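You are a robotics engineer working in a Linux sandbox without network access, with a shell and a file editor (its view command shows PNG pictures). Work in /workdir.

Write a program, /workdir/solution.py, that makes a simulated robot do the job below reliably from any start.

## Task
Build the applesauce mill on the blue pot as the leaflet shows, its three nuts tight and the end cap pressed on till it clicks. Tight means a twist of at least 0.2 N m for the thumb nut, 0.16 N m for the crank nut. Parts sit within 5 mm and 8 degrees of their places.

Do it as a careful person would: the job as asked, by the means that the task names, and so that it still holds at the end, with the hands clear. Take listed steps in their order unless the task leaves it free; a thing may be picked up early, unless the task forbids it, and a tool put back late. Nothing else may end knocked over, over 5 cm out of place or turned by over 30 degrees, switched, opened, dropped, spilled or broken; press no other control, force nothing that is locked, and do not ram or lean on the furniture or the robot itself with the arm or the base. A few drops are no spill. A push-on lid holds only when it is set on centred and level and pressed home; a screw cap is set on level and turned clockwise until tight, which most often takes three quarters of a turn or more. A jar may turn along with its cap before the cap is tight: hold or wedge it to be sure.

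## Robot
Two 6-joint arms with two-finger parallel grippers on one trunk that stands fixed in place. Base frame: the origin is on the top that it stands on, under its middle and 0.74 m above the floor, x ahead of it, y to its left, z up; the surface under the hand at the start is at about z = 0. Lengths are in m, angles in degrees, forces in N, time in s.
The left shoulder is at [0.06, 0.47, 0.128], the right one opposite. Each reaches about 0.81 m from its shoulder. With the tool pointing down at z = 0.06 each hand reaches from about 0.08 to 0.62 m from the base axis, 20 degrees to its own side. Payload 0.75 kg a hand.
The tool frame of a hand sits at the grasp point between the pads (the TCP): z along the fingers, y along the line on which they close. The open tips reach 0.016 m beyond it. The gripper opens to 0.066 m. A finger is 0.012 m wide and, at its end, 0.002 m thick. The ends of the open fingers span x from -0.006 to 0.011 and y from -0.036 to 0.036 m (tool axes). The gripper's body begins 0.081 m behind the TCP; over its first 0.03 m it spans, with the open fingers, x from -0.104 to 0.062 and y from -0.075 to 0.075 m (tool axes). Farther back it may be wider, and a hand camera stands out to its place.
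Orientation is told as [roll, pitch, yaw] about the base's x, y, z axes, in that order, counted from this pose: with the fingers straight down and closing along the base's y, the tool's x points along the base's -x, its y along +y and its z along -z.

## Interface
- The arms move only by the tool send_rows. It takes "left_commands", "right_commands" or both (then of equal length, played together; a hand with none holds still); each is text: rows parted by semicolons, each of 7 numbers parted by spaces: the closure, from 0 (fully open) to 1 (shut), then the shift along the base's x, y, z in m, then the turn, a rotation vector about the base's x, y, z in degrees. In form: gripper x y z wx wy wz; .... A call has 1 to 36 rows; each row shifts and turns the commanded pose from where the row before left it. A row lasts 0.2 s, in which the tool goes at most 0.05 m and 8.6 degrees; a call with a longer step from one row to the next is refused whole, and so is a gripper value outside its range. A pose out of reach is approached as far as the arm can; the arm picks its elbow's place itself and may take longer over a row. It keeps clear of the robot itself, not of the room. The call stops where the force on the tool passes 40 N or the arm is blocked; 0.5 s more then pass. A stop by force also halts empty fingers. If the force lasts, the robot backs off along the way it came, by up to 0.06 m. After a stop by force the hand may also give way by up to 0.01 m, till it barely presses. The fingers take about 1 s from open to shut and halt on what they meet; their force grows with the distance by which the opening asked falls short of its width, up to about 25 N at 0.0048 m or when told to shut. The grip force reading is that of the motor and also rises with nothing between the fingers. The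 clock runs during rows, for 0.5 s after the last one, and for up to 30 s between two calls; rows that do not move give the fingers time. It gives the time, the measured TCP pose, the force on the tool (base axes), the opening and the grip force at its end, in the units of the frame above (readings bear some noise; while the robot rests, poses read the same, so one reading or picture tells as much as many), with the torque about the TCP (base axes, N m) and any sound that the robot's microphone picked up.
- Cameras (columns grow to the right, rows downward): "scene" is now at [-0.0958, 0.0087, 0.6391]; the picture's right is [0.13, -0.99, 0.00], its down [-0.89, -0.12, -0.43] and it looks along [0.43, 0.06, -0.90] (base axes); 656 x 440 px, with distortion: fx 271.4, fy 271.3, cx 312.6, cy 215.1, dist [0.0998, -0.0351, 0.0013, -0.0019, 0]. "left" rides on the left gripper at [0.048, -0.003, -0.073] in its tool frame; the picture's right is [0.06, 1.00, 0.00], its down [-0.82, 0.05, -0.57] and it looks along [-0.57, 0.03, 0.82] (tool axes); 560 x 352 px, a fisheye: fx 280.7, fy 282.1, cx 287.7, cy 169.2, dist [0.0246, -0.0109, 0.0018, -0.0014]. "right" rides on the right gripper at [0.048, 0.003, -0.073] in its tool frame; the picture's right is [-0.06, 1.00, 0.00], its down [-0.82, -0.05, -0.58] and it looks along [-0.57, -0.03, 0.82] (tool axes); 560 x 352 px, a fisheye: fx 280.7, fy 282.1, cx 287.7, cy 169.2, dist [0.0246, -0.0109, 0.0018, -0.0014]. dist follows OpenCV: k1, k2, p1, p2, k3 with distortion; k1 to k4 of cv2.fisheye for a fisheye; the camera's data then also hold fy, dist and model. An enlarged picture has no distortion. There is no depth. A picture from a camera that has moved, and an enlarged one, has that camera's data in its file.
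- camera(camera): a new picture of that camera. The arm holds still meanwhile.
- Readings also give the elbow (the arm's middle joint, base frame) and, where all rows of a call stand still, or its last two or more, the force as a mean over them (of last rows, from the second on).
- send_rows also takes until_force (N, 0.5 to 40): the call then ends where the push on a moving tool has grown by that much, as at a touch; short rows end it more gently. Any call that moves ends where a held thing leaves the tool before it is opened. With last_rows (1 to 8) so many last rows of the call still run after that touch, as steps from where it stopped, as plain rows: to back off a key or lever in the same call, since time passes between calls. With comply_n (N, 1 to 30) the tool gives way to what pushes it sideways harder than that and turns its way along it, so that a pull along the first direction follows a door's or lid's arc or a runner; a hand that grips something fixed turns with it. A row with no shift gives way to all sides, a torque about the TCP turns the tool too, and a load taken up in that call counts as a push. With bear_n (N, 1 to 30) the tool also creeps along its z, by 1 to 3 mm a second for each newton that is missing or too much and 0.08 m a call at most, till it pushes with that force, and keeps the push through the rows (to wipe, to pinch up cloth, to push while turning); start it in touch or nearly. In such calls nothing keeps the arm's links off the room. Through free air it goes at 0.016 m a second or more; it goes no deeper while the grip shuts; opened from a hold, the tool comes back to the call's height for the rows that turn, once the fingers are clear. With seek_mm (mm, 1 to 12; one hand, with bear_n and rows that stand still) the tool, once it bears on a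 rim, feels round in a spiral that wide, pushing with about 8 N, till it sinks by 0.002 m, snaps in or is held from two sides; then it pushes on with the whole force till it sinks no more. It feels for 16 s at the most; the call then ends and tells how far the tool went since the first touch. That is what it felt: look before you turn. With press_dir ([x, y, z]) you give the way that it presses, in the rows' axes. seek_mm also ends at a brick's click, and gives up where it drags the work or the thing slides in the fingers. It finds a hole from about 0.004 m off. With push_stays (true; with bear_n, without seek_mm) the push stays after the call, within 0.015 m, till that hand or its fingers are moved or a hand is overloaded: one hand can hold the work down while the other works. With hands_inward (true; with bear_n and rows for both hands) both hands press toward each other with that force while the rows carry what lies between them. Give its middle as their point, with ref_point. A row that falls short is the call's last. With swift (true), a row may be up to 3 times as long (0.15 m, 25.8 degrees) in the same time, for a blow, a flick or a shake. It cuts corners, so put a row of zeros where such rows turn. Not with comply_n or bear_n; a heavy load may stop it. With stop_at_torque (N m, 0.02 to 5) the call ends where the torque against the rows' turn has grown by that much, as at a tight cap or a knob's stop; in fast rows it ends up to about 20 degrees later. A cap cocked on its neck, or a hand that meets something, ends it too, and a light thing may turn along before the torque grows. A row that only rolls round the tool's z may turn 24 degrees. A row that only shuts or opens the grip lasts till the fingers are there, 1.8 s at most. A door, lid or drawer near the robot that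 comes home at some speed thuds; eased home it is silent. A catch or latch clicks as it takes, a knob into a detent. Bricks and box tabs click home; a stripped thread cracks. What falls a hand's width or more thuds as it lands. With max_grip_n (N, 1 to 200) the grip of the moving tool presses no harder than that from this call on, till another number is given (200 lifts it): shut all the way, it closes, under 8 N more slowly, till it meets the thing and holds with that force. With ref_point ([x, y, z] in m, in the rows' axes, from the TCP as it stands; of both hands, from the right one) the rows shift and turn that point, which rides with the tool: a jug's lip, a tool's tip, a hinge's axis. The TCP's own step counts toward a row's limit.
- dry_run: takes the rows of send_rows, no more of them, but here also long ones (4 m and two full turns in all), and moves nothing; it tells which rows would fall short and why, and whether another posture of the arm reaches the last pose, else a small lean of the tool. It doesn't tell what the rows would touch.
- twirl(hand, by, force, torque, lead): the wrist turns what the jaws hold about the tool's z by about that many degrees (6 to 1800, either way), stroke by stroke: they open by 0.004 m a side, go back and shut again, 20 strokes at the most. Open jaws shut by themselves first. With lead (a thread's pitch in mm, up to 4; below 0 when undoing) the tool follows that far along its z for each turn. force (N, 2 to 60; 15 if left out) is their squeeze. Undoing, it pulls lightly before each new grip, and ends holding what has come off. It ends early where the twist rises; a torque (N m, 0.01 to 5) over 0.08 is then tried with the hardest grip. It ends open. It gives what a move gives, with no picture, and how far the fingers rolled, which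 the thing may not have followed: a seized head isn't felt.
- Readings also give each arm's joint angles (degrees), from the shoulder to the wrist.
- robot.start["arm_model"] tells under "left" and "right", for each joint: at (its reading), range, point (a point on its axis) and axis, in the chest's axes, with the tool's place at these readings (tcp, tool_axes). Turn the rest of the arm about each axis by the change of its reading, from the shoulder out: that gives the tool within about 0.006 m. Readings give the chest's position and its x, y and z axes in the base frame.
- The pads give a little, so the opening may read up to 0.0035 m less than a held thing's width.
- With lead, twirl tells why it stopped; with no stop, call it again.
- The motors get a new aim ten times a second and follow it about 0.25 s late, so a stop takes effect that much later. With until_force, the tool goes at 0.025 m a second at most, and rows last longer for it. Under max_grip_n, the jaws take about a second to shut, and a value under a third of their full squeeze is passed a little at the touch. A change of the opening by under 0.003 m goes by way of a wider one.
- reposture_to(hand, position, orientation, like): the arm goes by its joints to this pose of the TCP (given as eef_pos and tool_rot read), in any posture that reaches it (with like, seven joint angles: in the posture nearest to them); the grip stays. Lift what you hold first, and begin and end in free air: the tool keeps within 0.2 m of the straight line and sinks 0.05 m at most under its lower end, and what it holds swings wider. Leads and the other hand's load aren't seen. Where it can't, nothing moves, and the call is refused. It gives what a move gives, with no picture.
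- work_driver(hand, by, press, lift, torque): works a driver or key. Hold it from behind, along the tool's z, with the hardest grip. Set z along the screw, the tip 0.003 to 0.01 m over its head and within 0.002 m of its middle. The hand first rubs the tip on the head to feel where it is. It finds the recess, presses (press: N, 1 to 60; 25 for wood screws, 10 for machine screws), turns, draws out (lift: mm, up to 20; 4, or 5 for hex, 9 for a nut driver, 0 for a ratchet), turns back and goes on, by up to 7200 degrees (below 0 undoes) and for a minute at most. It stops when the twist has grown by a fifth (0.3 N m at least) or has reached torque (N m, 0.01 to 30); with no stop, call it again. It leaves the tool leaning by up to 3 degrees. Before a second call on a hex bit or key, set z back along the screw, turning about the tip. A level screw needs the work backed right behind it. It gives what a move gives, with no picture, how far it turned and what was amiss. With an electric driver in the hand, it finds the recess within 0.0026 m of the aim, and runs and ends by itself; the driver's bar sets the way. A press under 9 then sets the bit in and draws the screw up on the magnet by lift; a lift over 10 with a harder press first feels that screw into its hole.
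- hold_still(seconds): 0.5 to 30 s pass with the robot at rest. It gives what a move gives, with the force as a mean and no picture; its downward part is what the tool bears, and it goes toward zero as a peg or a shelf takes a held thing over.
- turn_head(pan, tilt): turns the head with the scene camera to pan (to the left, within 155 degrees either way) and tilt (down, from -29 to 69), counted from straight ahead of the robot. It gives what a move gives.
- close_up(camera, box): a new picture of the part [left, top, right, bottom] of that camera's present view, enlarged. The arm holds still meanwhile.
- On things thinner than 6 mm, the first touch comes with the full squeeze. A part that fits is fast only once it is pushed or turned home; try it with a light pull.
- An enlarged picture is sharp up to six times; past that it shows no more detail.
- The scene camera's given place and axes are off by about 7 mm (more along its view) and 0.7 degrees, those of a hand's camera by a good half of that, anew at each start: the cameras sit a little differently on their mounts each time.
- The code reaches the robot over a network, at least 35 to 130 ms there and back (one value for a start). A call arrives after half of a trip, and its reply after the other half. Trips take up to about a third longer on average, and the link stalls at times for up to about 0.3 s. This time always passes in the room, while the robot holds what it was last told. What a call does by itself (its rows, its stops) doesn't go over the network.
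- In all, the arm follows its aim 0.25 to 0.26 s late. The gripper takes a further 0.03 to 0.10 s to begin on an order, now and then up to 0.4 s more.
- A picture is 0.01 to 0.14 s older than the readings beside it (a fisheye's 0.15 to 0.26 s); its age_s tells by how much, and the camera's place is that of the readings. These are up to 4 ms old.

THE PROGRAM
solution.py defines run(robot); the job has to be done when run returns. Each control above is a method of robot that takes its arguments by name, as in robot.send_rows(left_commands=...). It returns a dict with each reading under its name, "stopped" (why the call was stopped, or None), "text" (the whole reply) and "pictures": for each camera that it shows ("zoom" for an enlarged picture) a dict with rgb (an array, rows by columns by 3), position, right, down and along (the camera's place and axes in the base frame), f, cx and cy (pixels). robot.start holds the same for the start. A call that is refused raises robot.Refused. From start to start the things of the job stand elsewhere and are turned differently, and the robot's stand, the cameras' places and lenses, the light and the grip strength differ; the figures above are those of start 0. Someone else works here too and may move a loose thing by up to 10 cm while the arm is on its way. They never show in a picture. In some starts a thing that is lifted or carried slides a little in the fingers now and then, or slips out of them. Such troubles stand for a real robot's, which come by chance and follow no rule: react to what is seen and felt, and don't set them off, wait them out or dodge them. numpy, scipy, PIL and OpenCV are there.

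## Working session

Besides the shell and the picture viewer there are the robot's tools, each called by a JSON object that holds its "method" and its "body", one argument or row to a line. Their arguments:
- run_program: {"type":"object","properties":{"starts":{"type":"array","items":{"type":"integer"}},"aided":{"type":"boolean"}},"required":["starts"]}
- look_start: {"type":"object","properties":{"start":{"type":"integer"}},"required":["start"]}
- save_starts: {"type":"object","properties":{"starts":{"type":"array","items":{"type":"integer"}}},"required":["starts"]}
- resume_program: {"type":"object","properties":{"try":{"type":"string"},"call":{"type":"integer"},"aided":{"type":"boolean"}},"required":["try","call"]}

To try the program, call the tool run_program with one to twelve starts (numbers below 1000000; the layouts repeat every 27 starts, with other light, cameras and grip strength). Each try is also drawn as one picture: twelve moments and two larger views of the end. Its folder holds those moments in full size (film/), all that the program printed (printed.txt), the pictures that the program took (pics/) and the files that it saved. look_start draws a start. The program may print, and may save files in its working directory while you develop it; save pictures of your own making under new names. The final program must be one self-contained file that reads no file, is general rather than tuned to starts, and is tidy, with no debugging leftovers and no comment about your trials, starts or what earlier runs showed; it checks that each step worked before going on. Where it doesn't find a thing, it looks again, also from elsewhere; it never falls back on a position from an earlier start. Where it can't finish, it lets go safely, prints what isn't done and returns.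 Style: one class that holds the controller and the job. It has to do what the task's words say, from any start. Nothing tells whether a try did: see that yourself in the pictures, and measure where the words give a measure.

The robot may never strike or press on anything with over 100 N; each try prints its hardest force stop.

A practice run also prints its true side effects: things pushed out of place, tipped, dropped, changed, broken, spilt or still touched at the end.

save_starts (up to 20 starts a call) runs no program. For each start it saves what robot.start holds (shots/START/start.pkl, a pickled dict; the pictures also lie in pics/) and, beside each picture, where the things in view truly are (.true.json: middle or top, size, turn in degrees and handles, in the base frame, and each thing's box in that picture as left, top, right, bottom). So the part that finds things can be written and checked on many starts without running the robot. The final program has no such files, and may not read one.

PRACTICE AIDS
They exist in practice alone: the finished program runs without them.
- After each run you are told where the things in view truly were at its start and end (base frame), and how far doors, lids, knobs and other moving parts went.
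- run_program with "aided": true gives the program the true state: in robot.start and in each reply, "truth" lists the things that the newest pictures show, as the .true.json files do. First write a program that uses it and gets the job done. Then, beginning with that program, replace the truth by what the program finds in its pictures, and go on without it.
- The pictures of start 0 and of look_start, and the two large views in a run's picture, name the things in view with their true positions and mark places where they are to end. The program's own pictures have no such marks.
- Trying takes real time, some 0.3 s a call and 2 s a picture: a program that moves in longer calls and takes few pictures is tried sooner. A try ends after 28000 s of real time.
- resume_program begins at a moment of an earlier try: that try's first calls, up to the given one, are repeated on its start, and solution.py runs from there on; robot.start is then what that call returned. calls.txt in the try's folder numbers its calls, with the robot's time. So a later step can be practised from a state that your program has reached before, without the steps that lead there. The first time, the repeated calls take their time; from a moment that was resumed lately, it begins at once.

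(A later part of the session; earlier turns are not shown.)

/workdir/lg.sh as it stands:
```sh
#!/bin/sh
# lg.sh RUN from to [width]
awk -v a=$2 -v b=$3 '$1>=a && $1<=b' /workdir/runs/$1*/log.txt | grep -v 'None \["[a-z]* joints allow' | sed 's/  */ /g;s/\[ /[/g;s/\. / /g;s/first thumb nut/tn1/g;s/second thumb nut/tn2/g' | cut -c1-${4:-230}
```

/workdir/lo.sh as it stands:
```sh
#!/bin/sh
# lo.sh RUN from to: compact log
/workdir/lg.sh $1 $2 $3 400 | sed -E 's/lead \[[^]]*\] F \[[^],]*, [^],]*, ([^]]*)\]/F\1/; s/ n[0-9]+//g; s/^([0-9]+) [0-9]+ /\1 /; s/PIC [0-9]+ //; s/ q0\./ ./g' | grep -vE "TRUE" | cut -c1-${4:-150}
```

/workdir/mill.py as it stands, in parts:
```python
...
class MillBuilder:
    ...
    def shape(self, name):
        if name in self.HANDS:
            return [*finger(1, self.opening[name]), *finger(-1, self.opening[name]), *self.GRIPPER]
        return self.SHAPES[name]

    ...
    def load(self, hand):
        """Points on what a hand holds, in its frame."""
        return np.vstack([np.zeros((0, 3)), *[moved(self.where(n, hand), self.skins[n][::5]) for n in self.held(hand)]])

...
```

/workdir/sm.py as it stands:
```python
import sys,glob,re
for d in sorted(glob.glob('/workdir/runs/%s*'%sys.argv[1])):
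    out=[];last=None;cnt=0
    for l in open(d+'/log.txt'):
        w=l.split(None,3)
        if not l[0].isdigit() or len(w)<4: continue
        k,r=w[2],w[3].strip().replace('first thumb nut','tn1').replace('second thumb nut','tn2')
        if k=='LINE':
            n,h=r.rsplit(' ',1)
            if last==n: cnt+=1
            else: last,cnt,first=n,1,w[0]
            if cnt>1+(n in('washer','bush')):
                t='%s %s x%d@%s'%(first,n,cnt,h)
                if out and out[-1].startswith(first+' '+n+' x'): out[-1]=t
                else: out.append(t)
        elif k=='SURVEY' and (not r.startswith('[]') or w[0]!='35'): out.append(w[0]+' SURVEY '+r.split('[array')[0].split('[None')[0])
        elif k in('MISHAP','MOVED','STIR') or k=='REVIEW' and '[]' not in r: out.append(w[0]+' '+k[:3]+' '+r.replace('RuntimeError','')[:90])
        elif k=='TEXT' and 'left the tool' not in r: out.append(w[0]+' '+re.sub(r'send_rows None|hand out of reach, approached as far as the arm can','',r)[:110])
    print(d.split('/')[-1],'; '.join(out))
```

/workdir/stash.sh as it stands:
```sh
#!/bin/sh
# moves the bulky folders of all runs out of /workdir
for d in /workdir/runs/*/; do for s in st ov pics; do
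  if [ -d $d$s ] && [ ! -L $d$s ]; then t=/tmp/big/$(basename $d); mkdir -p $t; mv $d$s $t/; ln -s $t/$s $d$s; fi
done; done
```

{"method": "run_program", "body": {
  "starts": [334,335,336,337,338,339,340,341,342,343],
  "aided": true
}}

```text
start 334: the program crashed; ended at 326 s after 225 calls; force stops 0; side effects: mill spindle is still touched; picture: runs/044_start334/film.png
truly, at the start (base frame, m): enamel pot middle [0.344, 0.093, 0.04], turned 2.0 degrees; pot collar middle [0.151, -0.105, 0.009], turned -88.0 degrees; mill bowl middle [0.387, 0.317, 0.051], turned 96.0 degrees; sieve disc middle [0.122, 0.092, 0.011], turned -71.0 degrees; spindle middle [0.552, -0.27, 0.06], turned -117.0 degrees; sweep paddle middle [0.24, -0.329, 0.02], turned 18.0 degrees; spring middle [0.286, -0.188, 0.012], turned 54.0 degrees; thrust washer middle [0.237, 0.328, 0.004], turned -10.0 degrees; bridge bar middle [0.428, -0.194, 0.005], turned 176.0 degrees; bearing bush middle [0.132, 0.365, 0.009], turned -179.0 degrees; crank middle [0.315, -0.068, 0.025], turned 126.0 degrees; wooden grip middle [0.443, -0.392, 0.016], turned -86.0 degrees; thumb nut middle [0.033, 0.25, 0.007], turned 111.0 degrees; thumb nut middle [0.265, 0.231, 0.007], turned 119.0 degrees; crank nut middle [0.417, -0.31, 0.008], turned -1.0 degrees; end cap middle [0.024, -0.242, 0.008], turned 7.0 degrees
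truly, at the end (base frame, m): enamel pot middle [0.344, 0.093, 0.04], turned 2.0 degrees; pot collar middle [0.343, 0.094, 0.083], turned -104.0 degrees; mill bowl middle [0.343, 0.096, 0.125], turned 37.0 degrees; sieve disc middle [0.343, 0.096, 0.089], turned -34.0 degrees; spindle middle [0.552, -0.269, 0.069], turned -114.0 degrees; sweep paddle middle [0.24, -0.329, 0.02], turned 18.0 degrees; spring middle [0.184, 0.046, 0.012], turned 78.0 degrees; thrust washer middle [0.237, 0.328, 0.004], turned -10.0 degrees; bridge bar middle [0.428, -0.194, 0.005], turned 176.0 degrees; bearing bush middle [0.132, 0.365, 0.009], turned -179.0 degrees; crank middle [0.36, -0.087, 0.025], turned 162.0 degrees; wooden grip middle [0.443, -0.392, 0.016], turned -86.0 degrees; thumb nut middle [0.033, 0.25, 0.007], turned 111.0 degrees; thumb nut middle [0.265, 0.231, 0.007], turned 119.0 degrees; crank nut middle [0.417, -0.31, 0.008], turned -1.0 degrees; end cap middle [0.024, -0.242, 0.008], turned 7.0 degrees
Traceback (most recent call last):
  File "solution.py", line 48, in run
    m.setbacks=0; m.slip('spindle',rng,False)
                  ~~~~~~^^^^^^^^^^^^^^^^^^^^^
  File "solution.py", line 14, in slip
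    self.pick(hand,name,grasp); tool=self.where(hand)
    ~~~~~~~~~^^^^^^^^^^^^^^^^^
  File "/workdir/dev.py", line 88, in pick
    self.log('PICK',name,hand,'tilt %.0f'%(180-lean(grasp))); super().pick(hand,name,grasp)
                                                              ~~~~~~~~~~~~^^^^^^^^^^^^^^^^^
  File "/workdir/mill.py", line 1387, in pick
    raise Mishap(f'the {name} is not in the fingers')
RuntimeError: the spindle is not in the fingers

start 335: the program ran to its end; ended at 454 s after 355 calls; force stops 0; side effects: none; picture: runs/044_start335/film.png
truly, at the start (base frame, m): enamel pot middle [0.364, 0.126, 0.04], turned -89.0 degrees; pot collar middle [0.27, -0.112, 0.009], turned -91.0 degrees; mill bowl middle [0.428, 0.424, 0.051], turned -82.0 degrees; sieve disc middle [0.2, 0.371, 0.011], turned -161.0 degrees; spindle middle [0.538, -0.277, 0.06], turned -95.0 degrees; sweep paddle middle [0.159, -0.267, 0.02], turned -1.0 degrees; spring middle [0.2, -0.341, 0.012], turned 49.0 degrees; thrust washer middle [0.206, 0.126, 0.004], turned -3.0 degrees; bridge bar middle [0.443, -0.12, 0.005], turned -89.0 degrees; bearing bush middle [0.218, 0.532, 0.009], turned 138.0 degrees; crank middle [0.504, -0.015, 0.025], turned 67.0 degrees; wooden grip middle [0.563, -0.117, 0.016], turned 100.0 degrees; thumb nut middle [0.233, 0.196, 0.007], turned -116.0 degrees; thumb nut middle [0.428, 0.265, 0.007], turned 1.0 degrees; crank nut middle [0.508, 0.118, 0.008], turned -147.0 degrees; end cap middle [0.397, -0.256, 0.008], turned -53.0 degrees
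truly, at the end (base frame, m): enamel pot middle [0.364, 0.126, 0.04], turned -89.0 degrees; pot collar middle [0.364, 0.126, 0.083], turned -16.0 degrees; mill bowl middle [0.363, 0.126, 0.125], turned -138.0 degrees; sieve disc middle [0.364, 0.128, 0.089], turned -179.0 degrees; spindle middle [0.364, 0.128, 0.139], turned -122.0 degrees; sweep paddle middle [0.159, -0.267, 0.02], turned -1.0 degrees; spring middle [0.19, -0.361, 0.008], turned 62.0 degrees; thrust washer middle [0.206, 0.126, 0.004], turned -3.0 degrees; bridge bar middle [0.443, -0.12, 0.005], turned -89.0 degrees; bearing bush middle [0.218, 0.532, 0.009], turned 138.0 degrees; crank middle [0.504, -0.015, 0.025], turned 67.0 degrees; wooden grip middle [0.558, -0.107, 0.016], turned 81.0 degrees; thumb nut middle [0.233, 0.196, 0.007], turned -116.0 degrees; thumb nut middle [0.428, 0.265, 0.007], turned 1.0 degrees; end cap middle [0.397, -0.256, 0.008], turned -53.0 degrees; shipping label middle [0.333, 0.685, 0.075], turned -90.0 degrees

start 336: the program ran to its end; ended at 798 s after 594 calls; force stops 0; side effects: none; picture: runs/044_start336/film.png
truly, at the start (base frame, m): enamel pot middle [0.274, 0.068, 0.04], turned -87.0 degrees; pot collar middle [0.267, -0.151, 0.009], turned -93.0 degrees; mill bowl middle [0.385, 0.31, 0.051], turned -90.0 degrees; sieve disc middle [0.051, 0.179, 0.011], turned 171.0 degrees; spindle middle [0.413, -0.354, 0.06], turned -88.0 degrees; sweep paddle middle [0.259, -0.333, 0.02], turned -81.0 degrees; spring middle [0.352, -0.299, 0.012], turned 101.0 degrees; thrust washer middle [0.385, 0.456, 0.004], turned -117.0 degrees; bridge bar middle [0.442, -0.191, 0.005], turned -101.0 degrees; bearing bush middle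 [0.151, 0.088, 0.009], turned 7.0 degrees; crank middle [0.553, -0.354, 0.025], turned 156.0 degrees; wooden grip middle [0.173, -0.293, 0.016], turned 63.0 degrees; thumb nut middle [0.094, 0.339, 0.007], turned 141.0 degrees; thumb nut middle [0.153, 0.325, 0.007], turned -150.0 degrees; crank nut middle [0.408, 0.109, 0.008], turned 74.0 degrees; end cap middle [0.119, 0.007, 0.008], turned 143.0 degrees
truly, at the end (base frame, m): enamel pot middle [0.274, 0.068, 0.04], turned -87.0 degrees; pot collar middle [0.275, 0.069, 0.083], turned -63.0 degrees; mill bowl middle [0.273, 0.069, 0.125], turned -152.0 degrees; sieve disc middle [0.272, 0.069, 0.089], turned -162.0 degrees; spindle middle [0.124, -0.06, 0.005], turned 77.0 degrees; sweep paddle middle [0.259, -0.333, 0.02], turned -81.0 degrees; spring middle [0.333, -0.287, 0.008], turned 129.0 degrees; thrust washer middle [0.385, 0.456, 0.004], turned -117.0 degrees; bridge bar middle [0.442, -0.191, 0.005], turned -101.0 degrees; bearing bush middle [0.151, 0.088, 0.009], turned 7.0 degrees; crank middle [0.538, -0.334, 0.025], turned 156.0 degrees; wooden grip middle [0.173, -0.293, 0.016], turned 63.0 degrees; thumb nut middle [0.094, 0.339, 0.007], turned 141.0 degrees; thumb nut middle [0.153, 0.325, 0.007], turned -150.0 degrees; crank nut middle [0.408, 0.109, 0.008], turned 74.0 degrees; end cap middle [0.119, 0.007, 0.008], turned 143.0 degrees

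start 337: the program ran to its end; ended at 458 s after 356 calls; force stops 0; side effects: none; picture: runs/044_start337/film.png
truly, at the start (base frame, m): enamel pot middle [0.257, 0.079, 0.04], turned -90.0 degrees; pot collar middle [0.266, -0.145, 0.009], turned -90.0 degrees; mill bowl middle [0.377, 0.357, 0.051], turned -89.0 degrees; sieve disc middle [0.13, 0.311, 0.011], turned -54.0 degrees; spindle middle [0.393, -0.315, 0.06], turned -82.0 degrees; sweep paddle middle [0.258, -0.33, 0.02], turned -66.0 degrees; spring middle [0.439, -0.417, 0.012], turned -63.0 degrees; thrust washer middle [0.263, 0.244, 0.004], turned -171.0 degrees; bridge bar middle [0.39, -0.162, 0.005], turned -93.0 degrees; bearing bush middle [0.099, 0.019, 0.009], turned 93.0 degrees; crank middle [0.418, 0.039, 0.025], turned 78.0 degrees; wooden grip middle [0.447, -0.184, 0.016], turned 34.0 degrees; thumb nut middle [0.237, 0.472, 0.007], turned -77.0 degrees; thumb nut middle [0.239, 0.364, 0.007], turned 134.0 degrees; crank nut middle [0.538, -0.217, 0.008], turned 96.0 degrees; end cap middle [0.467, -0.329, 0.008], turned -108.0 degrees
truly, at the end (base frame, m): enamel pot middle [0.257, 0.079, 0.04], turned -90.0 degrees; pot collar middle [0.257, 0.08, 0.083], turned -43.0 degrees; mill bowl middle [0.258, 0.08, 0.125], turned -153.0 degrees; sieve disc middle [0.259, 0.08, 0.089], turned -55.0 degrees; spindle middle [0.384, -0.293, 0.075], turned -82.0 degrees; sweep paddle middle [0.258, -0.33, 0.02], turned -66.0 degrees; spring middle [0.122, -0.077, 0.012], turned 180.0 degrees; thrust washer middle [0.263, 0.244, 0.004], turned -171.0 degrees; bridge bar middle [0.39, -0.162, 0.005], turned -93.0 degrees; bearing bush middle [0.099,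 0.019, 0.009], turned 93.0 degrees; crank middle [0.418, 0.039, 0.025], turned 78.0 degrees; wooden grip middle [0.431, -0.162, 0.012], turned 27.0 degrees; thumb nut middle [0.237, 0.472, 0.007], turned -77.0 degrees; thumb nut middle [0.239, 0.364, 0.007], turned 134.0 degrees; crank nut middle [0.538, -0.217, 0.008], turned 96.0 degrees; end cap middle [0.467, -0.329, 0.008], turned -108.0 degrees

start 338: the program ran to its end; ended at 553 s after 360 calls; force stops 0; side effects: none; picture: runs/044_start338/film.png
truly, at the start (base frame, m): enamel pot middle [0.348, 0.075, 0.04], turned -90.0 degrees; pot collar middle [0.324, -0.134, 0.009], turned -88.0 degrees; mill bowl middle [0.401, 0.381, 0.051], turned -86.0 degrees; sieve disc middle [0.197, 0.19, 0.011], turned -76.0 degrees; spindle middle [0.374, -0.288, 0.06], turned -90.0 degrees; sweep paddle middle [0.145, -0.287, 0.02], turned -176.0 degrees; spring middle [0.476, -0.35, 0.012], turned 16.0 degrees; thrust washer middle [0.097, 0.366, 0.004], turned 161.0 degrees; bridge bar middle [0.452, -0.166, 0.005], turned -94.0 degrees; bearing bush middle [0.261, 0.37, 0.009], turned -97.0 degrees; crank middle [0.511, -0.094, 0.025], turned -95.0 degrees; wooden grip middle [0.541, -0.323, 0.016], turned 140.0 degrees; thumb nut middle [0.252, 0.309, 0.007], turned -20.0 degrees; thumb nut middle [0.368, 0.241, 0.007], turned 163.0 degrees; crank nut middle [0.577, -0.192, 0.008], turned 62.0 degrees; end cap middle [0.43, -0.33, 0.008], turned -66.0 degrees
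truly, at the end (base frame, m): enamel pot middle [0.348, 0.075, 0.04], turned -90.0 degrees; pot collar middle [0.348, 0.077, 0.083], turned -16.0 degrees; mill bowl middle [0.348, 0.076, 0.125], turned -145.0 degrees; sieve disc middle [0.35, 0.077, 0.089], turned -41.0 degrees; spindle middle [0.35, 0.077, 0.139], turned 124.0 degrees; sweep paddle middle [0.145, -0.287, 0.02], turned -176.0 degrees; spring middle [0.135, 0.073, 0.012], turned -173.0 degrees; thrust washer middle [0.097, 0.366, 0.004], turned 161.0 degrees; bridge bar middle [0.452, -0.166, 0.005], turned -94.0 degrees; bearing bush middle [0.261, 0.37, 0.009], turned -97.0 degrees; crank middle [0.535, -0.077, 0.025], turned -92.0 degrees; wooden grip middle [0.541, -0.323, 0.016], turned 140.0 degrees; thumb nut middle [0.252, 0.309, 0.007], turned -20.0 degrees; thumb nut middle [0.368, 0.241, 0.007], turned 163.0 degrees; crank nut middle [0.577, -0.192, 0.008], turned 62.0 degrees; end cap middle [0.426, -0.32, 0.008], turned -101.0 degrees

start 339: the program ran to its end; ended at 615 s after 415 calls; force stops 0; side effects: none; picture: runs/044_start339/film.png
truly, at the start (base frame, m): enamel pot middle [0.385, 0.141, 0.04], turned 159.0 degrees; pot collar middle [0.316, -0.095, 0.009], turned -90.0 degrees; mill bowl middle [0.44, 0.388, 0.051], turned -91.0 degrees; sieve disc middle [0.154, 0.324, 0.011], turned -86.0 degrees; spindle middle [0.533, -0.159, 0.06], turned -120.0 degrees; sweep paddle middle [0.232, -0.26, 0.02], turned -127.0 degrees; spring middle [0.368, -0.293, 0.012], turned -67.0 degrees; thrust washer middle [0.267, 0.384, 0.004], turned 109.0 degrees; bridge bar middle [0.446, -0.11, 0.005], turned -90.0 degrees; bearing bush middle [0.204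, 0.424, 0.009], turned -41.0 degrees; crank middle [0.168, 0.149, 0.025], turned 3.0 degrees; wooden grip middle [0.497, -0.056, 0.016], turned 101.0 degrees; thumb nut middle [0.22, 0.528, 0.007], turned 111.0 degrees; thumb nut middle [0.274, 0.309, 0.007], turned 85.0 degrees; crank nut middle [0.448, -0.262, 0.008], turned -109.0 degrees; end cap middle [0.407, -0.326, 0.008], turned -97.0 degrees
truly, at the end (base frame, m): enamel pot middle [0.386, 0.141, 0.04], turned 159.0 degrees; pot collar middle [0.386, 0.141, 0.083], turned -124.0 degrees; mill bowl middle [0.384, 0.141, 0.125], turned -136.0 degrees; sieve disc middle [0.386, 0.141, 0.089], turned -76.0 degrees; spindle middle [0.386, 0.141, 0.139], turned -17.0 degrees; sweep paddle middle [0.232, -0.26, 0.02], turned -127.0 degrees; spring middle [0.408, -0.349, 0.012], turned -145.0 degrees; thrust washer middle [0.267, 0.384, 0.004], turned 109.0 degrees; bridge bar middle [0.446, -0.11, 0.005], turned -90.0 degrees; bearing bush middle [0.204, 0.424, 0.009], turned -41.0 degrees; crank middle [0.168, 0.149, 0.025], turned 3.0 degrees; wooden grip middle [0.242, 0.028, 0.016], turned -128.0 degrees; thumb nut middle [0.22, 0.528, 0.007], turned 111.0 degrees; thumb nut middle [0.274, 0.309, 0.007], turned 85.0 degrees; crank nut middle [0.448, -0.262, 0.008], turned -109.0 degrees; end cap middle [0.408, -0.325, 0.008], turned -94.0 degrees

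start 340: the program ran to its end; ended at 845 s after 631 calls; force stops 0; side effects: none; picture: runs/044_start340/film.png
truly, at the start (base frame, m): enamel pot middle [0.252, 0.06, 0.04], turned -12.0 degrees; pot collar middle [0.266, -0.145, 0.009], turned -90.0 degrees; mill bowl middle [0.379, 0.332, 0.051], turned -91.0 degrees; sieve disc middle [0.085, 0.269, 0.011], turned 99.0 degrees; spindle middle [0.475, -0.281, 0.06], turned -74.0 degrees; sweep paddle middle [0.261, -0.331, 0.02], turned -174.0 degrees; spring middle [0.403, -0.428, 0.012], turned 148.0 degrees; thrust washer middle [0.463, 0.48, 0.004], turned -105.0 degrees; bridge bar middle [0.391, -0.205, 0.005], turned -89.0 degrees; bearing bush middle [0.261, 0.22, 0.009], turned 22.0 degrees; crank middle [0.441, -0.102, 0.025], turned -95.0 degrees; wooden grip middle [0.543, -0.225, 0.016], turned 65.0 degrees; thumb nut middle [0.16, 0.371, 0.007], turned -168.0 degrees; thumb nut middle [0.228, 0.448, 0.007], turned 14.0 degrees; crank nut middle [0.147, -0.279, 0.008], turned -42.0 degrees; end cap middle [0.459, -0.379, 0.008], turned 106.0 degrees
truly, at the end (base frame, m): enamel pot middle [0.252, 0.06, 0.04], turned -12.0 degrees; pot collar middle [0.252, 0.062, 0.083], turned -87.0 degrees; mill bowl middle [0.253, 0.062, 0.125], turned -155.0 degrees; sieve disc middle [0.254, 0.062, 0.089], turned 126.0 degrees; spindle middle [0.081, 0.076, 0.005], turned -178.0 degrees; sweep paddle middle [0.261, -0.331, 0.02], turned -174.0 degrees; spring middle [0.418, -0.378, 0.008], turned 171.0 degrees; thrust washer middle [0.463, 0.48, 0.004], turned -105.0 degrees; bridge bar middle [0.39, -0.205, 0.005], turned -89.0 degrees; bearing bush middle [0.261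, 0.22, 0.009], turned 22.0 degrees; crank middle [0.418, -0.063, 0.025], turned -100.0 degrees; wooden grip middle [0.543, -0.225, 0.016], turned 65.0 degrees; thumb nut middle [0.16, 0.371, 0.007], turned -168.0 degrees; thumb nut middle [0.228, 0.448, 0.007], turned 14.0 degrees; crank nut middle [0.147, -0.279, 0.008], turned -42.0 degrees; end cap middle [0.459, -0.379, 0.008], turned 106.0 degrees

start 341: the program ran to its end; ended at 538 s after 386 calls; force stops 2, the hardest at 53 N; side effects: pop mould green tipped; pop mould green was pushed out of place; picture: runs/044_start341/film.png
truly, at the start (base frame, m): enamel pot middle [0.321, 0.068, 0.04], turned -94.0 degrees; pot collar middle [0.299, -0.145, 0.009], turned -89.0 degrees; mill bowl middle [0.452, 0.434, 0.051], turned 104.0 degrees; sieve disc middle [0.137, 0.152, 0.011], turned 56.0 degrees; spindle middle [0.457, -0.336, 0.06], turned -93.0 degrees; sweep paddle middle [0.076, -0.228, 0.02], turned 92.0 degrees; spring middle [0.529, -0.36, 0.012], turned 141.0 degrees; thrust washer middle [0.413, 0.251, 0.004], turned 76.0 degrees; bridge bar middle [0.516, -0.248, 0.005], turned -4.0 degrees; bearing bush middle [0.364, 0.269, 0.009], turned 93.0 degrees; crank middle [0.463, 0.108, 0.025], turned -3.0 degrees; wooden grip middle [0.493, -0.109, 0.016], turned 66.0 degrees; thumb nut middle [0.283, 0.331, 0.007], turned 15.0 degrees; thumb nut middle [0.474, 0.236, 0.007], turned 109.0 degrees; crank nut middle [0.596, -0.332, 0.008], turned -167.0 degrees; end cap middle [0.102, -0.056, 0.008], turned 77.0 degrees
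truly, at the end (base frame, m): enamel pot middle [0.319, 0.123, 0.04], turned -93.0 degrees; pot collar middle [0.319, 0.123, 0.083], turned -47.0 degrees; mill bowl middle [0.32, 0.122, 0.125], turned 37.0 degrees; sieve disc middle [0.32, 0.123, 0.089], turned 78.0 degrees; spindle middle [0.32, 0.123, 0.139], turned -168.0 degrees; sweep paddle middle [0.076, -0.228, 0.02], turned 92.0 degrees; spring middle [0.516, -0.301, 0.012], turned -115.0 degrees; thrust washer middle [0.413, 0.251, 0.004], turned 76.0 degrees; bridge bar middle [0.516, -0.248, 0.005], turned -4.0 degrees; bearing bush middle [0.364, 0.269, 0.009], turned 93.0 degrees; crank middle [0.463, 0.108, 0.025], turned -3.0 degrees; wooden grip middle [0.513, -0.073, 0.012], turned 115.0 degrees; thumb nut middle [0.283, 0.331, 0.007], turned 15.0 degrees; thumb nut middle [0.474, 0.236, 0.007], turned 109.0 degrees; crank nut middle [0.596, -0.332, 0.008], turned -167.0 degrees; end cap middle [0.102, -0.056, 0.008], turned 77.0 degrees

start 342: the program ran to its end; ended at 723 s after 500 calls; force stops 0; side effects: none; picture: runs/044_start342/film.png
truly, at the start (base frame, m): enamel pot middle [0.348, 0.163, 0.04], turned -90.0 degrees; pot collar middle [0.277, -0.089, 0.009], turned -88.0 degrees; mill bowl middle [0.443, 0.395, 0.051], turned -90.0 degrees; sieve disc middle [0.139, 0.185, 0.011], turned 16.0 degrees; spindle middle [0.466, -0.288, 0.06], turned -81.0 degrees; sweep paddle middle [0.265, -0.256, 0.02], turned -99.0 degrees; spring middle [0.397, -0.289, 0.012], turned 31.0 degrees; thrust washer middle [0.4, 0.537, 0.004], turned -141.0 degrees; bridge bar middle [0.403, -0.064, 0.005], turned -89.0 degrees; bearing bush middle [0.208, 0.277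, 0.009], turned -57.0 degrees; crank middle [0.489, -0.081, 0.025], turned 85.0 degrees; wooden grip middle [0.537, -0.151, 0.016], turned -92.0 degrees; thumb nut middle [0.22, 0.454, 0.007], turned 62.0 degrees; crank nut middle [0.485, 0.056, 0.008], turned -133.0 degrees; end cap middle [0.464, -0.185, 0.008], turned -100.0 degrees; spindle holder middle [0.466, -0.288, 0.01], turned -81.0 degrees
truly, at the end (base frame, m): enamel pot middle [0.348, 0.163, 0.04], turned -90.0 degrees; pot collar middle [0.347, 0.163, 0.083], turned -43.0 degrees; mill bowl middle [0.346, 0.162, 0.125], turned -137.0 degrees; sieve disc middle [0.347, 0.162, 0.089], turned 45.0 degrees; spindle middle [0.472, -0.342, 0.018], turned 99.0 degrees; sweep paddle middle [0.265, -0.256, 0.02], turned -99.0 degrees; spring middle [0.13, -0.064, 0.012], turned 167.0 degrees; thrust washer middle [0.4, 0.537, 0.004], turned -141.0 degrees; bridge bar middle [0.403, -0.064, 0.005], turned -89.0 degrees; bearing bush middle [0.208, 0.277, 0.009], turned -57.0 degrees; crank middle [0.506, -0.105, 0.011], turned 83.0 degrees; wooden grip middle [0.539, -0.151, 0.016], turned -94.0 degrees; thumb nut middle [0.22, 0.454, 0.007], turned 62.0 degrees; crank nut middle [0.485, 0.056, 0.008], turned -133.0 degrees; end cap middle [0.464, -0.185, 0.008], turned -100.0 degrees; shipping label middle [0.333, 0.685, 0.075], turned -90.0 degrees

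start 343: the program ran to its end; ended at 610 s after 425 calls; force stops 1, the hardest at 42 N; side effects: pops leaflet was pushed out of place; picture: runs/044_start343/film.png
truly, at the start (base frame, m): enamel pot middle [0.334, 0.141, 0.04], turned -91.0 degrees; pot collar middle [0.25, -0.092, 0.009], turned -84.0 degrees; mill bowl middle [0.385, 0.434, 0.051], turned -98.0 degrees; sieve disc middle [0.121, 0.087, 0.011], turned 55.0 degrees; spindle middle [0.548, -0.186, 0.06], turned -90.0 degrees; sweep paddle middle [0.187, -0.282, 0.02], turned 117.0 degrees; spring middle [0.276, -0.325, 0.012], turned -146.0 degrees; thrust washer middle [0.043, 0.277, 0.004], turned 134.0 degrees; bridge bar middle [0.429, -0.116, 0.005], turned -101.0 degrees; bearing bush middle [0.191, 0.417, 0.009], turned 74.0 degrees; crank middle [0.527, -0.28, 0.025], turned 166.0 degrees; wooden grip middle [0.403, -0.289, 0.016], turned -84.0 degrees; thumb nut middle [0.249, 0.508, 0.007], turned -120.0 degrees; thumb nut middle [0.249, 0.421, 0.007], turned -114.0 degrees; crank nut middle [0.457, 0.045, 0.008], turned 156.0 degrees; end cap middle [0.407, -0.367, 0.008], turned -22.0 degrees
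truly, at the end (base frame, m): enamel pot middle [0.334, 0.14, 0.04], turned -91.0 degrees; pot collar middle [0.335, 0.14, 0.083], turned -39.0 degrees; mill bowl middle [0.335, 0.141, 0.125], turned -140.0 degrees; sieve disc middle [0.334, 0.141, 0.089], turned 94.0 degrees; spindle middle [0.476, -0.201, 0.019], turned -76.0 degrees; sweep paddle middle [0.187, -0.282, 0.02], turned 117.0 degrees; spring middle [0.177, 0.004, 0.008], turned 34.0 degrees; thrust washer middle [0.043, 0.277, 0.004], turned 134.0 degrees; bridge bar middle [0.428, -0.116, 0.005], turned -101.0 degrees; bearing bush middle [0.191, 0.417, 0.009], turned 74.0 degrees; crank middle [0.526, -0.279, 0.025], turned 164.0 degrees; wooden grip middle [0.083, -0.078, 0.016], turned 101.0 degrees; thumb nut middle [0.249, 0.508, 0.007], turned -120.0 degrees; thumb nut middle [0.249, 0.421, 0.007], turned -114.0 degrees; crank nut middle [0.457, 0.045, 0.008], turned 156.0 degrees; end cap middle [0.407, -0.367, 0.008], turned -22.0 degrees
```

```bash
cd /workdir; ./stash.sh; cp mill_037.py solution.py; python3 sm.py 044; for d in runs/044*; do echo == $d; grep -hE " (TR|RESULT) " $d/log.txt | cut -c1-150; done
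```

```text
044_start334 
044_start335 69 MIS ('the spring is not where it was'); 90 MIS ('the spring is not where it was'); 109 MIS ('the spring is not where it was'); 164 MIS ('no hand can set the grip upright'); 176 MIS ('no hand can set the grip upright'); 188 MIS ('no hand can set the grip upright')
044_start336 91 MIS ('no hand can set the spring upright'); 105 MIS ('no hand can set the spring upright'); 117 MIS ('no hand can set the spring upright'); 157 MIS ('no hand can set the crank upright'); 169 MIS ('no hand can set the crank upright'); 181 MIS ('no hand can set the crank upright'); 399 MIS ('no hand can bring the spindle to the mill'); 420 REV 37s [('crank', array([128., 283.]))]; 488 MIS ('no hand can bring the spindle to the mill'); 576 MIS ('no hand can bring the spindle to the mill'); 591 REV 13s [('spring', array([-170., -872.]))]
044_start337 36 SURVEY [] ; 115 MIS ('no hand can set the grip upright'); 127 MIS ('no hand can set the grip upright'); 139 MIS ('no hand can set the grip upright'); 289 MIS ('the spindle is not where it was'); 321 MIS ('the spindle is not where it was'); 342 MIS ('no hand can set the spindle upright')
044_start338 81 SURVEY ['washer MISSING'] ; 93 MOV cap [0.43, -0.33, 0.008] [0.426, -0.32, 0.008] 0; 286  ['heard: thud, thud']; 300 REV 11s [('cap', array([-5.,  9.]))]
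044_start339 300 MIS ('the spindle is nowhere to be seen'); 362 MIS ('the spindle is nowhere to be seen')
044_start340 95 MIS ('the spring is not in the fingers'); 135 MIS ('the spring is not where it was'); 177 MIS ('the spring is not where it was'); 203  ['heard: thud']; 223 MOV collar [0.266, -0.145, 0.009] [0.193, -0.143, 0.009] 0; 225 MIS ('the collar is not where it was'); 442 MIS ('no hand can bring the spindle to the mill'); 525 MIS ('no hand can bring the spindle to the mill'); 614 MIS ('no hand can bring the spindle to the mill')
044_start341 49 SURVEY [] ; 135 MIS ('the grip is not where it was'); 153 MOV pot [0.321, 0.068, 0.04] [0.319, 0.123, 0.04] 0; 155 MIS ('the grip is not where it was'); 169 REV 18s [('pot', array([-2., 55.]))]; 177 MIS ('no hand can set the grip upright'); 290  ['heard: thud']; 315 send_rows stopped in row 3 (right hand): the force on the tool passed its limit at 53 N (the readings are from; 315 MIS ('the right arm was stopped: stopped in row 3 (right hand): the force on the tool passed i; 338 send_rows stopped in row 3 (right hand): the force on the tool passed its limit at 49 N (the readings are from; 338 MIS ('the right arm was stopped: stopped in row 3 (right hand): the force on the tool passed i
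044_start342 46 SURVEY [] ; 98 MIS ('the spring is not where it was'); 186 MIS ('no hand can set the crank upright'); 198 MIS ('no hand can set the crank upright'); 210 MIS ('no hand can set the crank upright'); 323  ['heard: thud']; 383 MIS ('the spindle is nowhere to be seen'); 415 MIS ('the spindle is not where it was'); 484 MIS ('the spindle is nowhere to be seen')
044_start343 68 MIS ('the spring is not where it was'); 92 send_rows stopped in row 3 (right hand): the force on the tool passed its limit at 42 N (the readings are from; 92 MIS ('the right arm was stopped: stopped in row 3 (right hand): the force on the tool passed i; 135 MIS ('the spring is not where it was'); 284 sieve x2@3.4; 324  ['heard: thud']; 349 MIS ('the spindle is not where it was'); 376 MIS ('the spindle is not where it was'); 405 MIS ('the spindle is not where it was')
== runs/044_start334
61 76 TR fell spring [0.281, -0.245, 0.008] yaw -150.0 tilt 90
64 76 TR found spring [0.281, -0.245, 0.008] yaw -150.0 tilt 90 [0.28, -0.25] lean 88 top to 123
86 127 TR moved spring [0.184, 0.046, 0.012] yaw 78.0 tilt 180 [0.185, 0.043] lean 0 top to 0
86 127 RESULT spring True
114 166 TR fell crank [0.36, -0.087, 0.025] yaw 162.0 tilt 0
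117 166 TR found crank [0.36, -0.087, 0.025] yaw 162.0 tilt 0 [0.353, -0.092] lean 0 top to -167
117 166 RESULT crank True
== runs/044_start335
63 76 TR fell spring [0.19, -0.361, 0.008] yaw 62.0 tilt 90
66 76 TR found spring [0.19, -0.361, 0.008] yaw 62.0 tilt 90 [0.28, -0.565] lean 90 top to 34
87 102 TR found spring [0.19, -0.361, 0.008] yaw 62.0 tilt 90 [0.281, -0.565] lean 89 top to 34
106 130 TR found spring [0.19, -0.361, 0.008] yaw 62.0 tilt 90 [0.294, -0.504] lean 90 top to -142
122 154 RESULT spring False
150 190 TR fell grip [0.558, -0.107, 0.016] yaw 81.0 tilt 0
164 190 TR found grip [0.558, -0.107, 0.016] yaw 81.0 tilt 0 [0.397, 0.038] lean 83 top to 176
176 209 TR found grip [0.558, -0.107, 0.016] yaw 81.0 tilt 0 [0.397, 0.038] lean 83 top to 176
188 217 TR found grip [0.558, -0.107, 0.016] yaw 81.0 tilt 0 [0.397, 0.038] lean 83 top to 176
199 225 RESULT grip False
320 387 TR fell spindle [0.543, -0.276, 0.06] yaw -92.0 tilt 6
354 454 RESULT spindle True
355 454 TR end spindle [0.364, 0.128, 0.139] yaw -122.0 tilt 0 [0.365, 0.126] lean 1 top to -5
== runs/044_start336
60 71 TR fell spring [0.333, -0.287, 0.008] yaw 129.0 tilt 90
91 108 TR found spring [0.333, -0.287, 0.008] yaw 129.0 tilt 90 [0.466, 0.319] lean 91 top to 21
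105 122 TR found spring [0.333, -0.287, 0.008] yaw 129.0 tilt 90 [0.466, 0.319] lean 91 top to 21
117 130 TR found spring [0.333, -0.287, 0.008] yaw 129.0 tilt 90 [0.466, 0.319] lean 91 top to 21
128 139 RESULT spring False
153 170 TR fell crank [0.538, -0.334, 0.025] yaw 156.0 tilt 0
157 170 TR found crank [0.538, -0.334, 0.025] yaw 156.0 tilt 0 [0.532, -0.422] lean 77 top to -112
169 182 TR found crank [0.538, -0.334, 0.025] yaw 156.0 tilt 0 [0.532, -0.422] lean 77 top to -112
181 191 TR found crank [0.538, -0.334, 0.025] yaw 156.0 tilt 0 [0.532, -0.422] lean 77 top to -112
192 200 RESULT crank False
320 371 TR fell spindle [0.47, -0.37, 0.005] yaw -91.0 tilt 90
593 791 RESULT spindle False
594 791 TR end spindle [0.124, -0.06, 0.005] yaw 77.0 tilt 91 [0.124, -0.065] lean 90 top to 77
== runs/044_start337
61 74 TR fell spring [0.461, -0.416, 0.008] yaw -96.0 tilt 90
64 74 TR found spring [0.461, -0.416, 0.008] yaw -96.0 tilt 90 [0.466, -0.417] lean 91 top to 173
86 121 TR moved spring [0.122, -0.077, 0.012] yaw 180.0 tilt 180 [0.125, -0.08] lean 0 top to 0
86 121 RESULT spring True
112 154 TR fell grip [0.431, -0.162, 0.012] yaw 27.0 tilt 84
115 154 TR found grip [0.431, -0.162, 0.012] yaw 27.0 tilt 84 [0.53, -0.198] lean 84 top to -100
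127 164 TR found grip [0.431, -0.162, 0.012] yaw 27.0 tilt 84 [0.53, -0.198] lean 84 top to -100
139 173 TR found grip [0.431, -0.162, 0.012] yaw 27.0 tilt 84 [0.53, -0.198] lean 84 top to -100
150 182 RESULT grip False
271 350 TR fell spindle [0.384, -0.293, 0.075] yaw -82.0 tilt 0
355 454 RESULT spindle False
356 454 TR end spindle [0.384, -0.293, 0.075] yaw -82.0 tilt 0 [0.507, -0.537] lean 92 top to -89
== runs/044_start338
108 162 TR fell spring [0.41, -0.356, 0.008] yaw 103.0 tilt 90
111 162 TR found spring [0.41, -0.356, 0.008] yaw 103.0 tilt 90 [0.409, -0.353] lean 91 top to 9
131 206 TR moved spring [0.159, -0.049, 0.008] yaw 170.0 tilt 90 [0.156, -0.049] lean 90 top to 80
151 250 TR moved spring [0.135, 0.073, 0.012] yaw -173.0 tilt 0 [0.125, 0.071] lean 0 top to 0
151 250 RESULT spring True
178 286 TR fell crank [0.535, -0.077, 0.025] yaw -92.0 tilt 0
181 286 TR found crank [0.535, -0.077, 0.025] yaw -92.0 tilt 0 [0.533, -0.079] lean 0 top to -150
181 286 RESULT crank True
303 454 TR fell spindle [0.381, -0.196, 0.005] yaw -160.0 tilt 90
359 552 RESULT spindle True
360 552 TR end spindle [0.35, 0.077, 0.139] yaw 124.0 tilt 0 [0.351, 0.078] lean 1 top to -3
== runs/044_start339
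61 70 TR fell spring [0.408, -0.349, 0.012] yaw -145.0 tilt 0
64 70 TR found spring [0.408, -0.349, 0.012] yaw -145.0 tilt 0 [0.409, -0.355] lean 0 top to -100
64 70 RESULT spring True
90 108 TR fell grip [0.491, -0.116, 0.012] yaw -47.0 tilt 84
93 108 TR found grip [0.491, -0.116, 0.012] yaw -47.0 tilt 84 [0.49, -0.118] lean 83 top to 62
115 155 TR moved grip [0.214, 0.009, 0.012] yaw 23.0 tilt 84 [0.215, 0.01] lean 84 top to 129
135 199 TR moved grip [0.242, 0.028, 0.016] yaw -128.0 tilt 0 [0.246, 0.025] lean 0 top to 0
135 199 RESULT grip True
256 356 TR fell spindle [0.524, -0.141, 0.075] yaw -120.0 tilt 0
414 614 RESULT spindle True
415 614 TR end spindle [0.386, 0.141, 0.139] yaw -17.0 tilt 0 [0.392, 0.136] lean 0 top to -8
== runs/044_start340
61 68 TR fell spring [0.418, -0.378, 0.008] yaw 171.0 tilt 90
84 89 TR found spring [0.418, -0.378, 0.008] yaw 171.0 tilt 90 [0.239, -0.545] lean 92 top to 7
131 142 TR found spring [0.418, -0.378, 0.008] yaw 171.0 tilt 90 [0.228, -0.532] lean 89 top to -97
174 190 TR found spring [0.418, -0.378, 0.008] yaw 171.0 tilt 90 [0.316, -0.444] lean 94 top to -178
190 212 RESULT spring False
217 251 TR fell crank [0.418, -0.063, 0.025] yaw -100.0 tilt 0
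220 251 TR found crank [0.418, -0.063, 0.025] yaw -100.0 tilt 0 [0.42, -0.069] lean 0 top to -118
220 251 RESULT crank True
364 444 TR fell spindle [0.43, -0.197, 0.005] yaw -163.0 tilt 90
630 842 RESULT spindle False
631 842 TR end spindle [0.081, 0.076, 0.005] yaw -178.0 tilt 90 [0.08, 0.072] lean 90 top to 93
== runs/044_start341
78 111 TR fell spring [0.516, -0.301, 0.012] yaw -115.0 tilt 180
81 111 TR found spring [0.516, -0.301, 0.012] yaw -115.0 tilt 180 [0.523, -0.301] lean 0 top to -78
81 111 RESULT spring True
108 151 TR fell grip [0.513, -0.073, 0.012] yaw 115.0 tilt 84
130 172 TR found grip [0.513, -0.073, 0.012] yaw 115.0 tilt 84 [0.488, 0.137] lean 89 top to 162
152 204 TR found grip [0.513, -0.073, 0.012] yaw 115.0 tilt 84 [0.471, 0.084] lean 80 top to 89
177 234 TR found grip [0.513, -0.073, 0.012] yaw 115.0 tilt 84 [0.519, -0.073] lean 81 top to 45
188 253 RESULT grip False
306 420 TR fell spindle [0.374, -0.337, 0.005] yaw -43.0 tilt 90
385 537 RESULT spindle True
386 537 TR end spindle [0.32, 0.123, 0.139] yaw -168.0 tilt 0 [0.321, 0.122] lean 0 top to -167
== runs/044_start342
74 97 TR fell spring [0.407, -0.275, 0.008] yaw 1.0 tilt 90
95 120 TR found spring [0.407, -0.275, 0.008] yaw 1.0 tilt 90 [0.367, -0.382] lean 88 top to 180
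134 168 TR found spring [0.407, -0.275, 0.008] yaw 1.0 tilt 90 [0.404, -0.264] lean 87 top to 93
156 214 TR moved spring [0.13, -0.064, 0.012] yaw 167.0 tilt 0 [0.125, -0.065] lean 0 top to 0
156 214 RESULT spring True
183 253 TR fell crank [0.506, -0.105, 0.011] yaw 83.0 tilt 90
186 253 TR found crank [0.506, -0.105, 0.011] yaw 83.0 tilt 90 [0.53, -0.1] lean 86 top to -7
198 266 TR found crank [0.506, -0.105, 0.011] yaw 83.0 tilt 90 [0.53, -0.1] lean 86 top to -7
210 275 TR found crank [0.506, -0.105, 0.011] yaw 83.0 tilt 90 [0.53, -0.1] lean 86 top to -7
221 284 RESULT crank False
339 447 TR fell spindle [0.472, -0.342, 0.018] yaw 99.0 tilt 106
499 720 RESULT spindle False
500 720 TR end spindle [0.472, -0.342, 0.018] yaw 99.0 tilt 106
== runs/044_start343
62 72 TR fell spring [0.328, -0.332, 0.008] yaw -103.0 tilt 90
65 72 TR found spring [0.328, -0.332, 0.008] yaw -103.0 tilt 90 [0.245, -0.371] lean 90 top to -140
84 94 TR found spring [0.328, -0.332, 0.008] yaw -103.0 tilt 90 [0.324, -0.324] lean 90 top to -12
108 136 TR found spring [0.328, -0.332, 0.008] yaw -103.0 tilt 90 [0.327, -0.326] lean 89 top to -13
129 180 TR moved spring [0.177, 0.004, 0.008] yaw 34.0 tilt 90 [0.171, 0.009] lean 90 top to 123
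149 223 RESULT spring False
176 256 TR fell grip [0.43, -0.27, 0.012] yaw -78.0 tilt 84
179 256 TR found grip [0.43, -0.27, 0.012] yaw -78.0 tilt 84 [0.429, -0.265] lean 88 top to 9
204 313 TR moved grip [0.083, -0.078, 0.016] yaw 101.0 tilt 0 [0.079, -0.08] lean 0 top to 0
204 313 RESULT grip True
343 496 TR fell spindle [0.476, -0.201, 0.019] yaw -76.0 tilt 96
424 602 RESULT spindle False
425 602 TR end spindle [0.476, -0.201, 0.019] yaw -76.0 tilt 96
```

```bash
cd /workdir; ./lo.sh 044_start335 1 70 170 | grep -vE " mv " | head -70; cat > t1.py <<'E'
from dev import *
import glob
def tiles_of(run):
    """runs of six tile pictures"""
    ns=[int(f[-8:-4]) for f in sorted(glob.glob('runs/%s*/st/p0*.pkl'%run))]
    log={int(l.split()[3]):l.split()[4:] for l in open(glob.glob('runs/%s*/log.txt'%run)[0]) if ' PIC ' in l}
    bare=[n for n in ns if log.get(n)==['scene']]
    out=[];i=0
    while i<len(bare):
        j=i
        while j+1<len(bare) and bare[j+1]==bare[j]+1: j+=1
        if j-i>=5: out.append(bare[i:j+1])
        i=j+1
    return out
if __name__=='__main__':
    for s in range(334,344): print(s,[(t[0],len(t)) for t in tiles_of('044_start%d'%s)])
E
python3 t1.py
```

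```text
5 left 
9 right 
10 scene 
11 scene 
12 CLAIM leaflet [0.54 -0.56] True .97 c0.05
12 scene leaflet .97 s2.7
13 CLAIM other leaflet [0.56 0.14] True .93 c0.02
13 scene other leaflet .93 s1.3
14 scene 
15 scene 
16 scene 
17 scene 
18 scene 
19 scene 
20 CLAIM bowl [0.43 0.42] True .75 c0.00
20 scene bowl .75 s1.4
21 CLAIM pot [0.36 0.12] True .79 c0.00
21 scene pot .79 s2.5
22 CLAIM collar [0.27 -0.12] True .78 c0.00
22 scene collar .78 s1.4
23 CLAIM sieve [0.2 0.37] True .84 c0.00
23 scene sieve .84 s0.8
24 CLAIM bar [0.44 -0.13] True .96 c0.00
24 scene bar .96 s0.5
25 CLAIM paddle [0.16 -0.27] True .85 c0.00
25 scene paddle .85 s0.9
26 CLAIM holder [0.54 -0.28] True .79 c0.00
26 scene holder .79 s1.2
27 CLAIM tn1 [0.43 0.26] True .78 c0.00
27 scene tn1 .78 s0.9
28 CLAIM tn2 [0.23 0.19] True .68 c0.01
28 scene tn2 .68 s0.2
29 CLAIM washer [0.2 0.12] True .82 c0.00
29 scene washer .82 s0.7
30 CLAIM bush [0.21 0.53] True .90 c0.00
30 scene bush .90 s0.7
31 CLAIM crank nut [0.51 0.11] True .70 c0.00
31 scene crank nut .70 s0.4
32 CLAIM grip [0.56 -0.12] True .80 c0.00
32 scene grip .80 s0.3
33 CLAIM cap [0.4 -0.26] True .92 c0.00
33 scene cap .92 s0.6
34 CLAIM crank [0.49 -0.05] True .67 c0.00
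34 scene crank .67 s0.4
35 CLAIM spring [0.2 -0.35] True .77 c0.00
35 scene spring .77 s0.8
35 SURVEY [] [array([0.55, -0.57]), array([0.56, 0.14])] wall 129
36 PICK spring right tilt 0
38 right spring .79 s2.1
40 right spring .53 s1.1
47 right spring .48 s1.7
47 HELD spring [-1.04 -0.3 -0.99 0.11 -3.29 0.25] 0.0158
57 scene 
58 scene 
59 scene 
60 scene 
61 scene 
62 scene 
62 REVIEW 12s []
63 TR fell spring [0.19, -0.361, 0.008] yaw 62.0 tilt 90
63 scene 
64 scene 
65 CLAIM spring [0.27 -0.57] True .73 c0.03
65 scene spring .73 s1.1
66 TR found spring [0.19, -0.361, 0.008] yaw 62.0 tilt 90 [0.28, -0.565] lean 90 top to 34
66 PICK spring right tilt 42
67 scene 
68 right spring! .10 s1.3
69 right spring! .29 s4.2
69 MISHAP RuntimeError('the spring is not where it was')
334 [(14, 6), (55, 8), (108, 8)]
335 [(14, 6), (57, 8), (77, 7), (98, 7), (117, 6), (144, 8), (156, 6), (170, 7), (182, 7), (194, 6), (312, 7)]
336 [(14, 6), (54, 8), (66, 7), (99, 7), (111, 7), (123, 6), (147, 8), (163, 7), (175, 7), (187, 6), (309, 6), (407, 6), (496, 6), (584, 6)]
337 [(14, 6), (55, 8), (106, 8), (121, 7), (133, 7), (145, 6), (263, 7), (278, 6), (297, 7), (312, 6), (329, 7), (348, 7)]
338 [(14, 6), (101, 6), (171, 6), (294, 6)]
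339 [(14, 6), (55, 8), (84, 8), (248, 7), (263, 6), (308, 7), (323, 6), (370, 7)]
340 [(14, 6), (55, 8), (67, 6), (103, 7), (115, 6), (143, 7), (156, 6), (185, 6), (211, 8), (233, 7), (356, 7), (451, 7), (534, 7), (623, 7)]
341 [(14, 6), (72, 8), (102, 8), (113, 7), (143, 7), (163, 6), (183, 6), (298, 7), (324, 7), (347, 7)]
342 [(14, 6), (68, 8), (80, 7), (106, 7), (118, 6), (176, 6), (192, 7), (204, 7), (216, 6), (331, 7), (346, 6), (391, 7), (406, 6), (423, 7), (439, 6), (492, 7)]
343 [(14, 6), (56, 8), (76, 7), (102, 7), (144, 6), (170, 8), (332, 6), (357, 6), (385, 6), (414, 6)]
```

```bash
cd /workdir; cat > t2.py <<'E'
from t1 import *
def change(pic,first):
    res=np.full(pic['rgb'].shape[:2],9,np.float32); olds=[]
    for t in first:
        s=pic['f']/t['f']; M=np.array([[s,0,pic['cx']-s*t['cx']],[0,s,pic['cy']-s*t['cy']]])
        old=cv2.warpAffine(t['smooth'],M,pic['rgb'].shape[1::-1]); olds.append(old)
        res=np.minimum(res,norm(np.log(pic['smooth']+25)-np.log(old+25),axis=2))
    return res,np.max(olds,0)
rows=[]
for run,n in (('044_start335',59),('044_start340',60),('044_start343',337)):
    first=[load(run,i).pic for i in range(14,20)]; p=load(run,n).pic
    c,old=change(p,first); print(np.percentile(c,[50,90,99]),p['f'],[round(t['f']) for t in first])
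    rows.append(np.hstack([old[...,::-1],p['rgb'][...,::-1],np.dstack([c*1000]*3)]).clip(0,255).astype(np.uint8))
cv2.imwrite('v/a.jpg',cv2.resize(np.vstack(rows),None,fx=.85,fy=.85,interpolation=cv2.INTER_AREA))
E
OMP_NUM_THREADS=1 python3 t2.py
```

```text
[0.02 0.07 0.91] 810.7 [824, 875, 810, 996, 1056, 1032]
[0.01 0.05 0.67] 1010.0 [834, 856, 793, 976, 1039, 1017]
[0.15 1.18 2.85] 1003.9 [754, 848, 788, 964, 1021, 1013]
```

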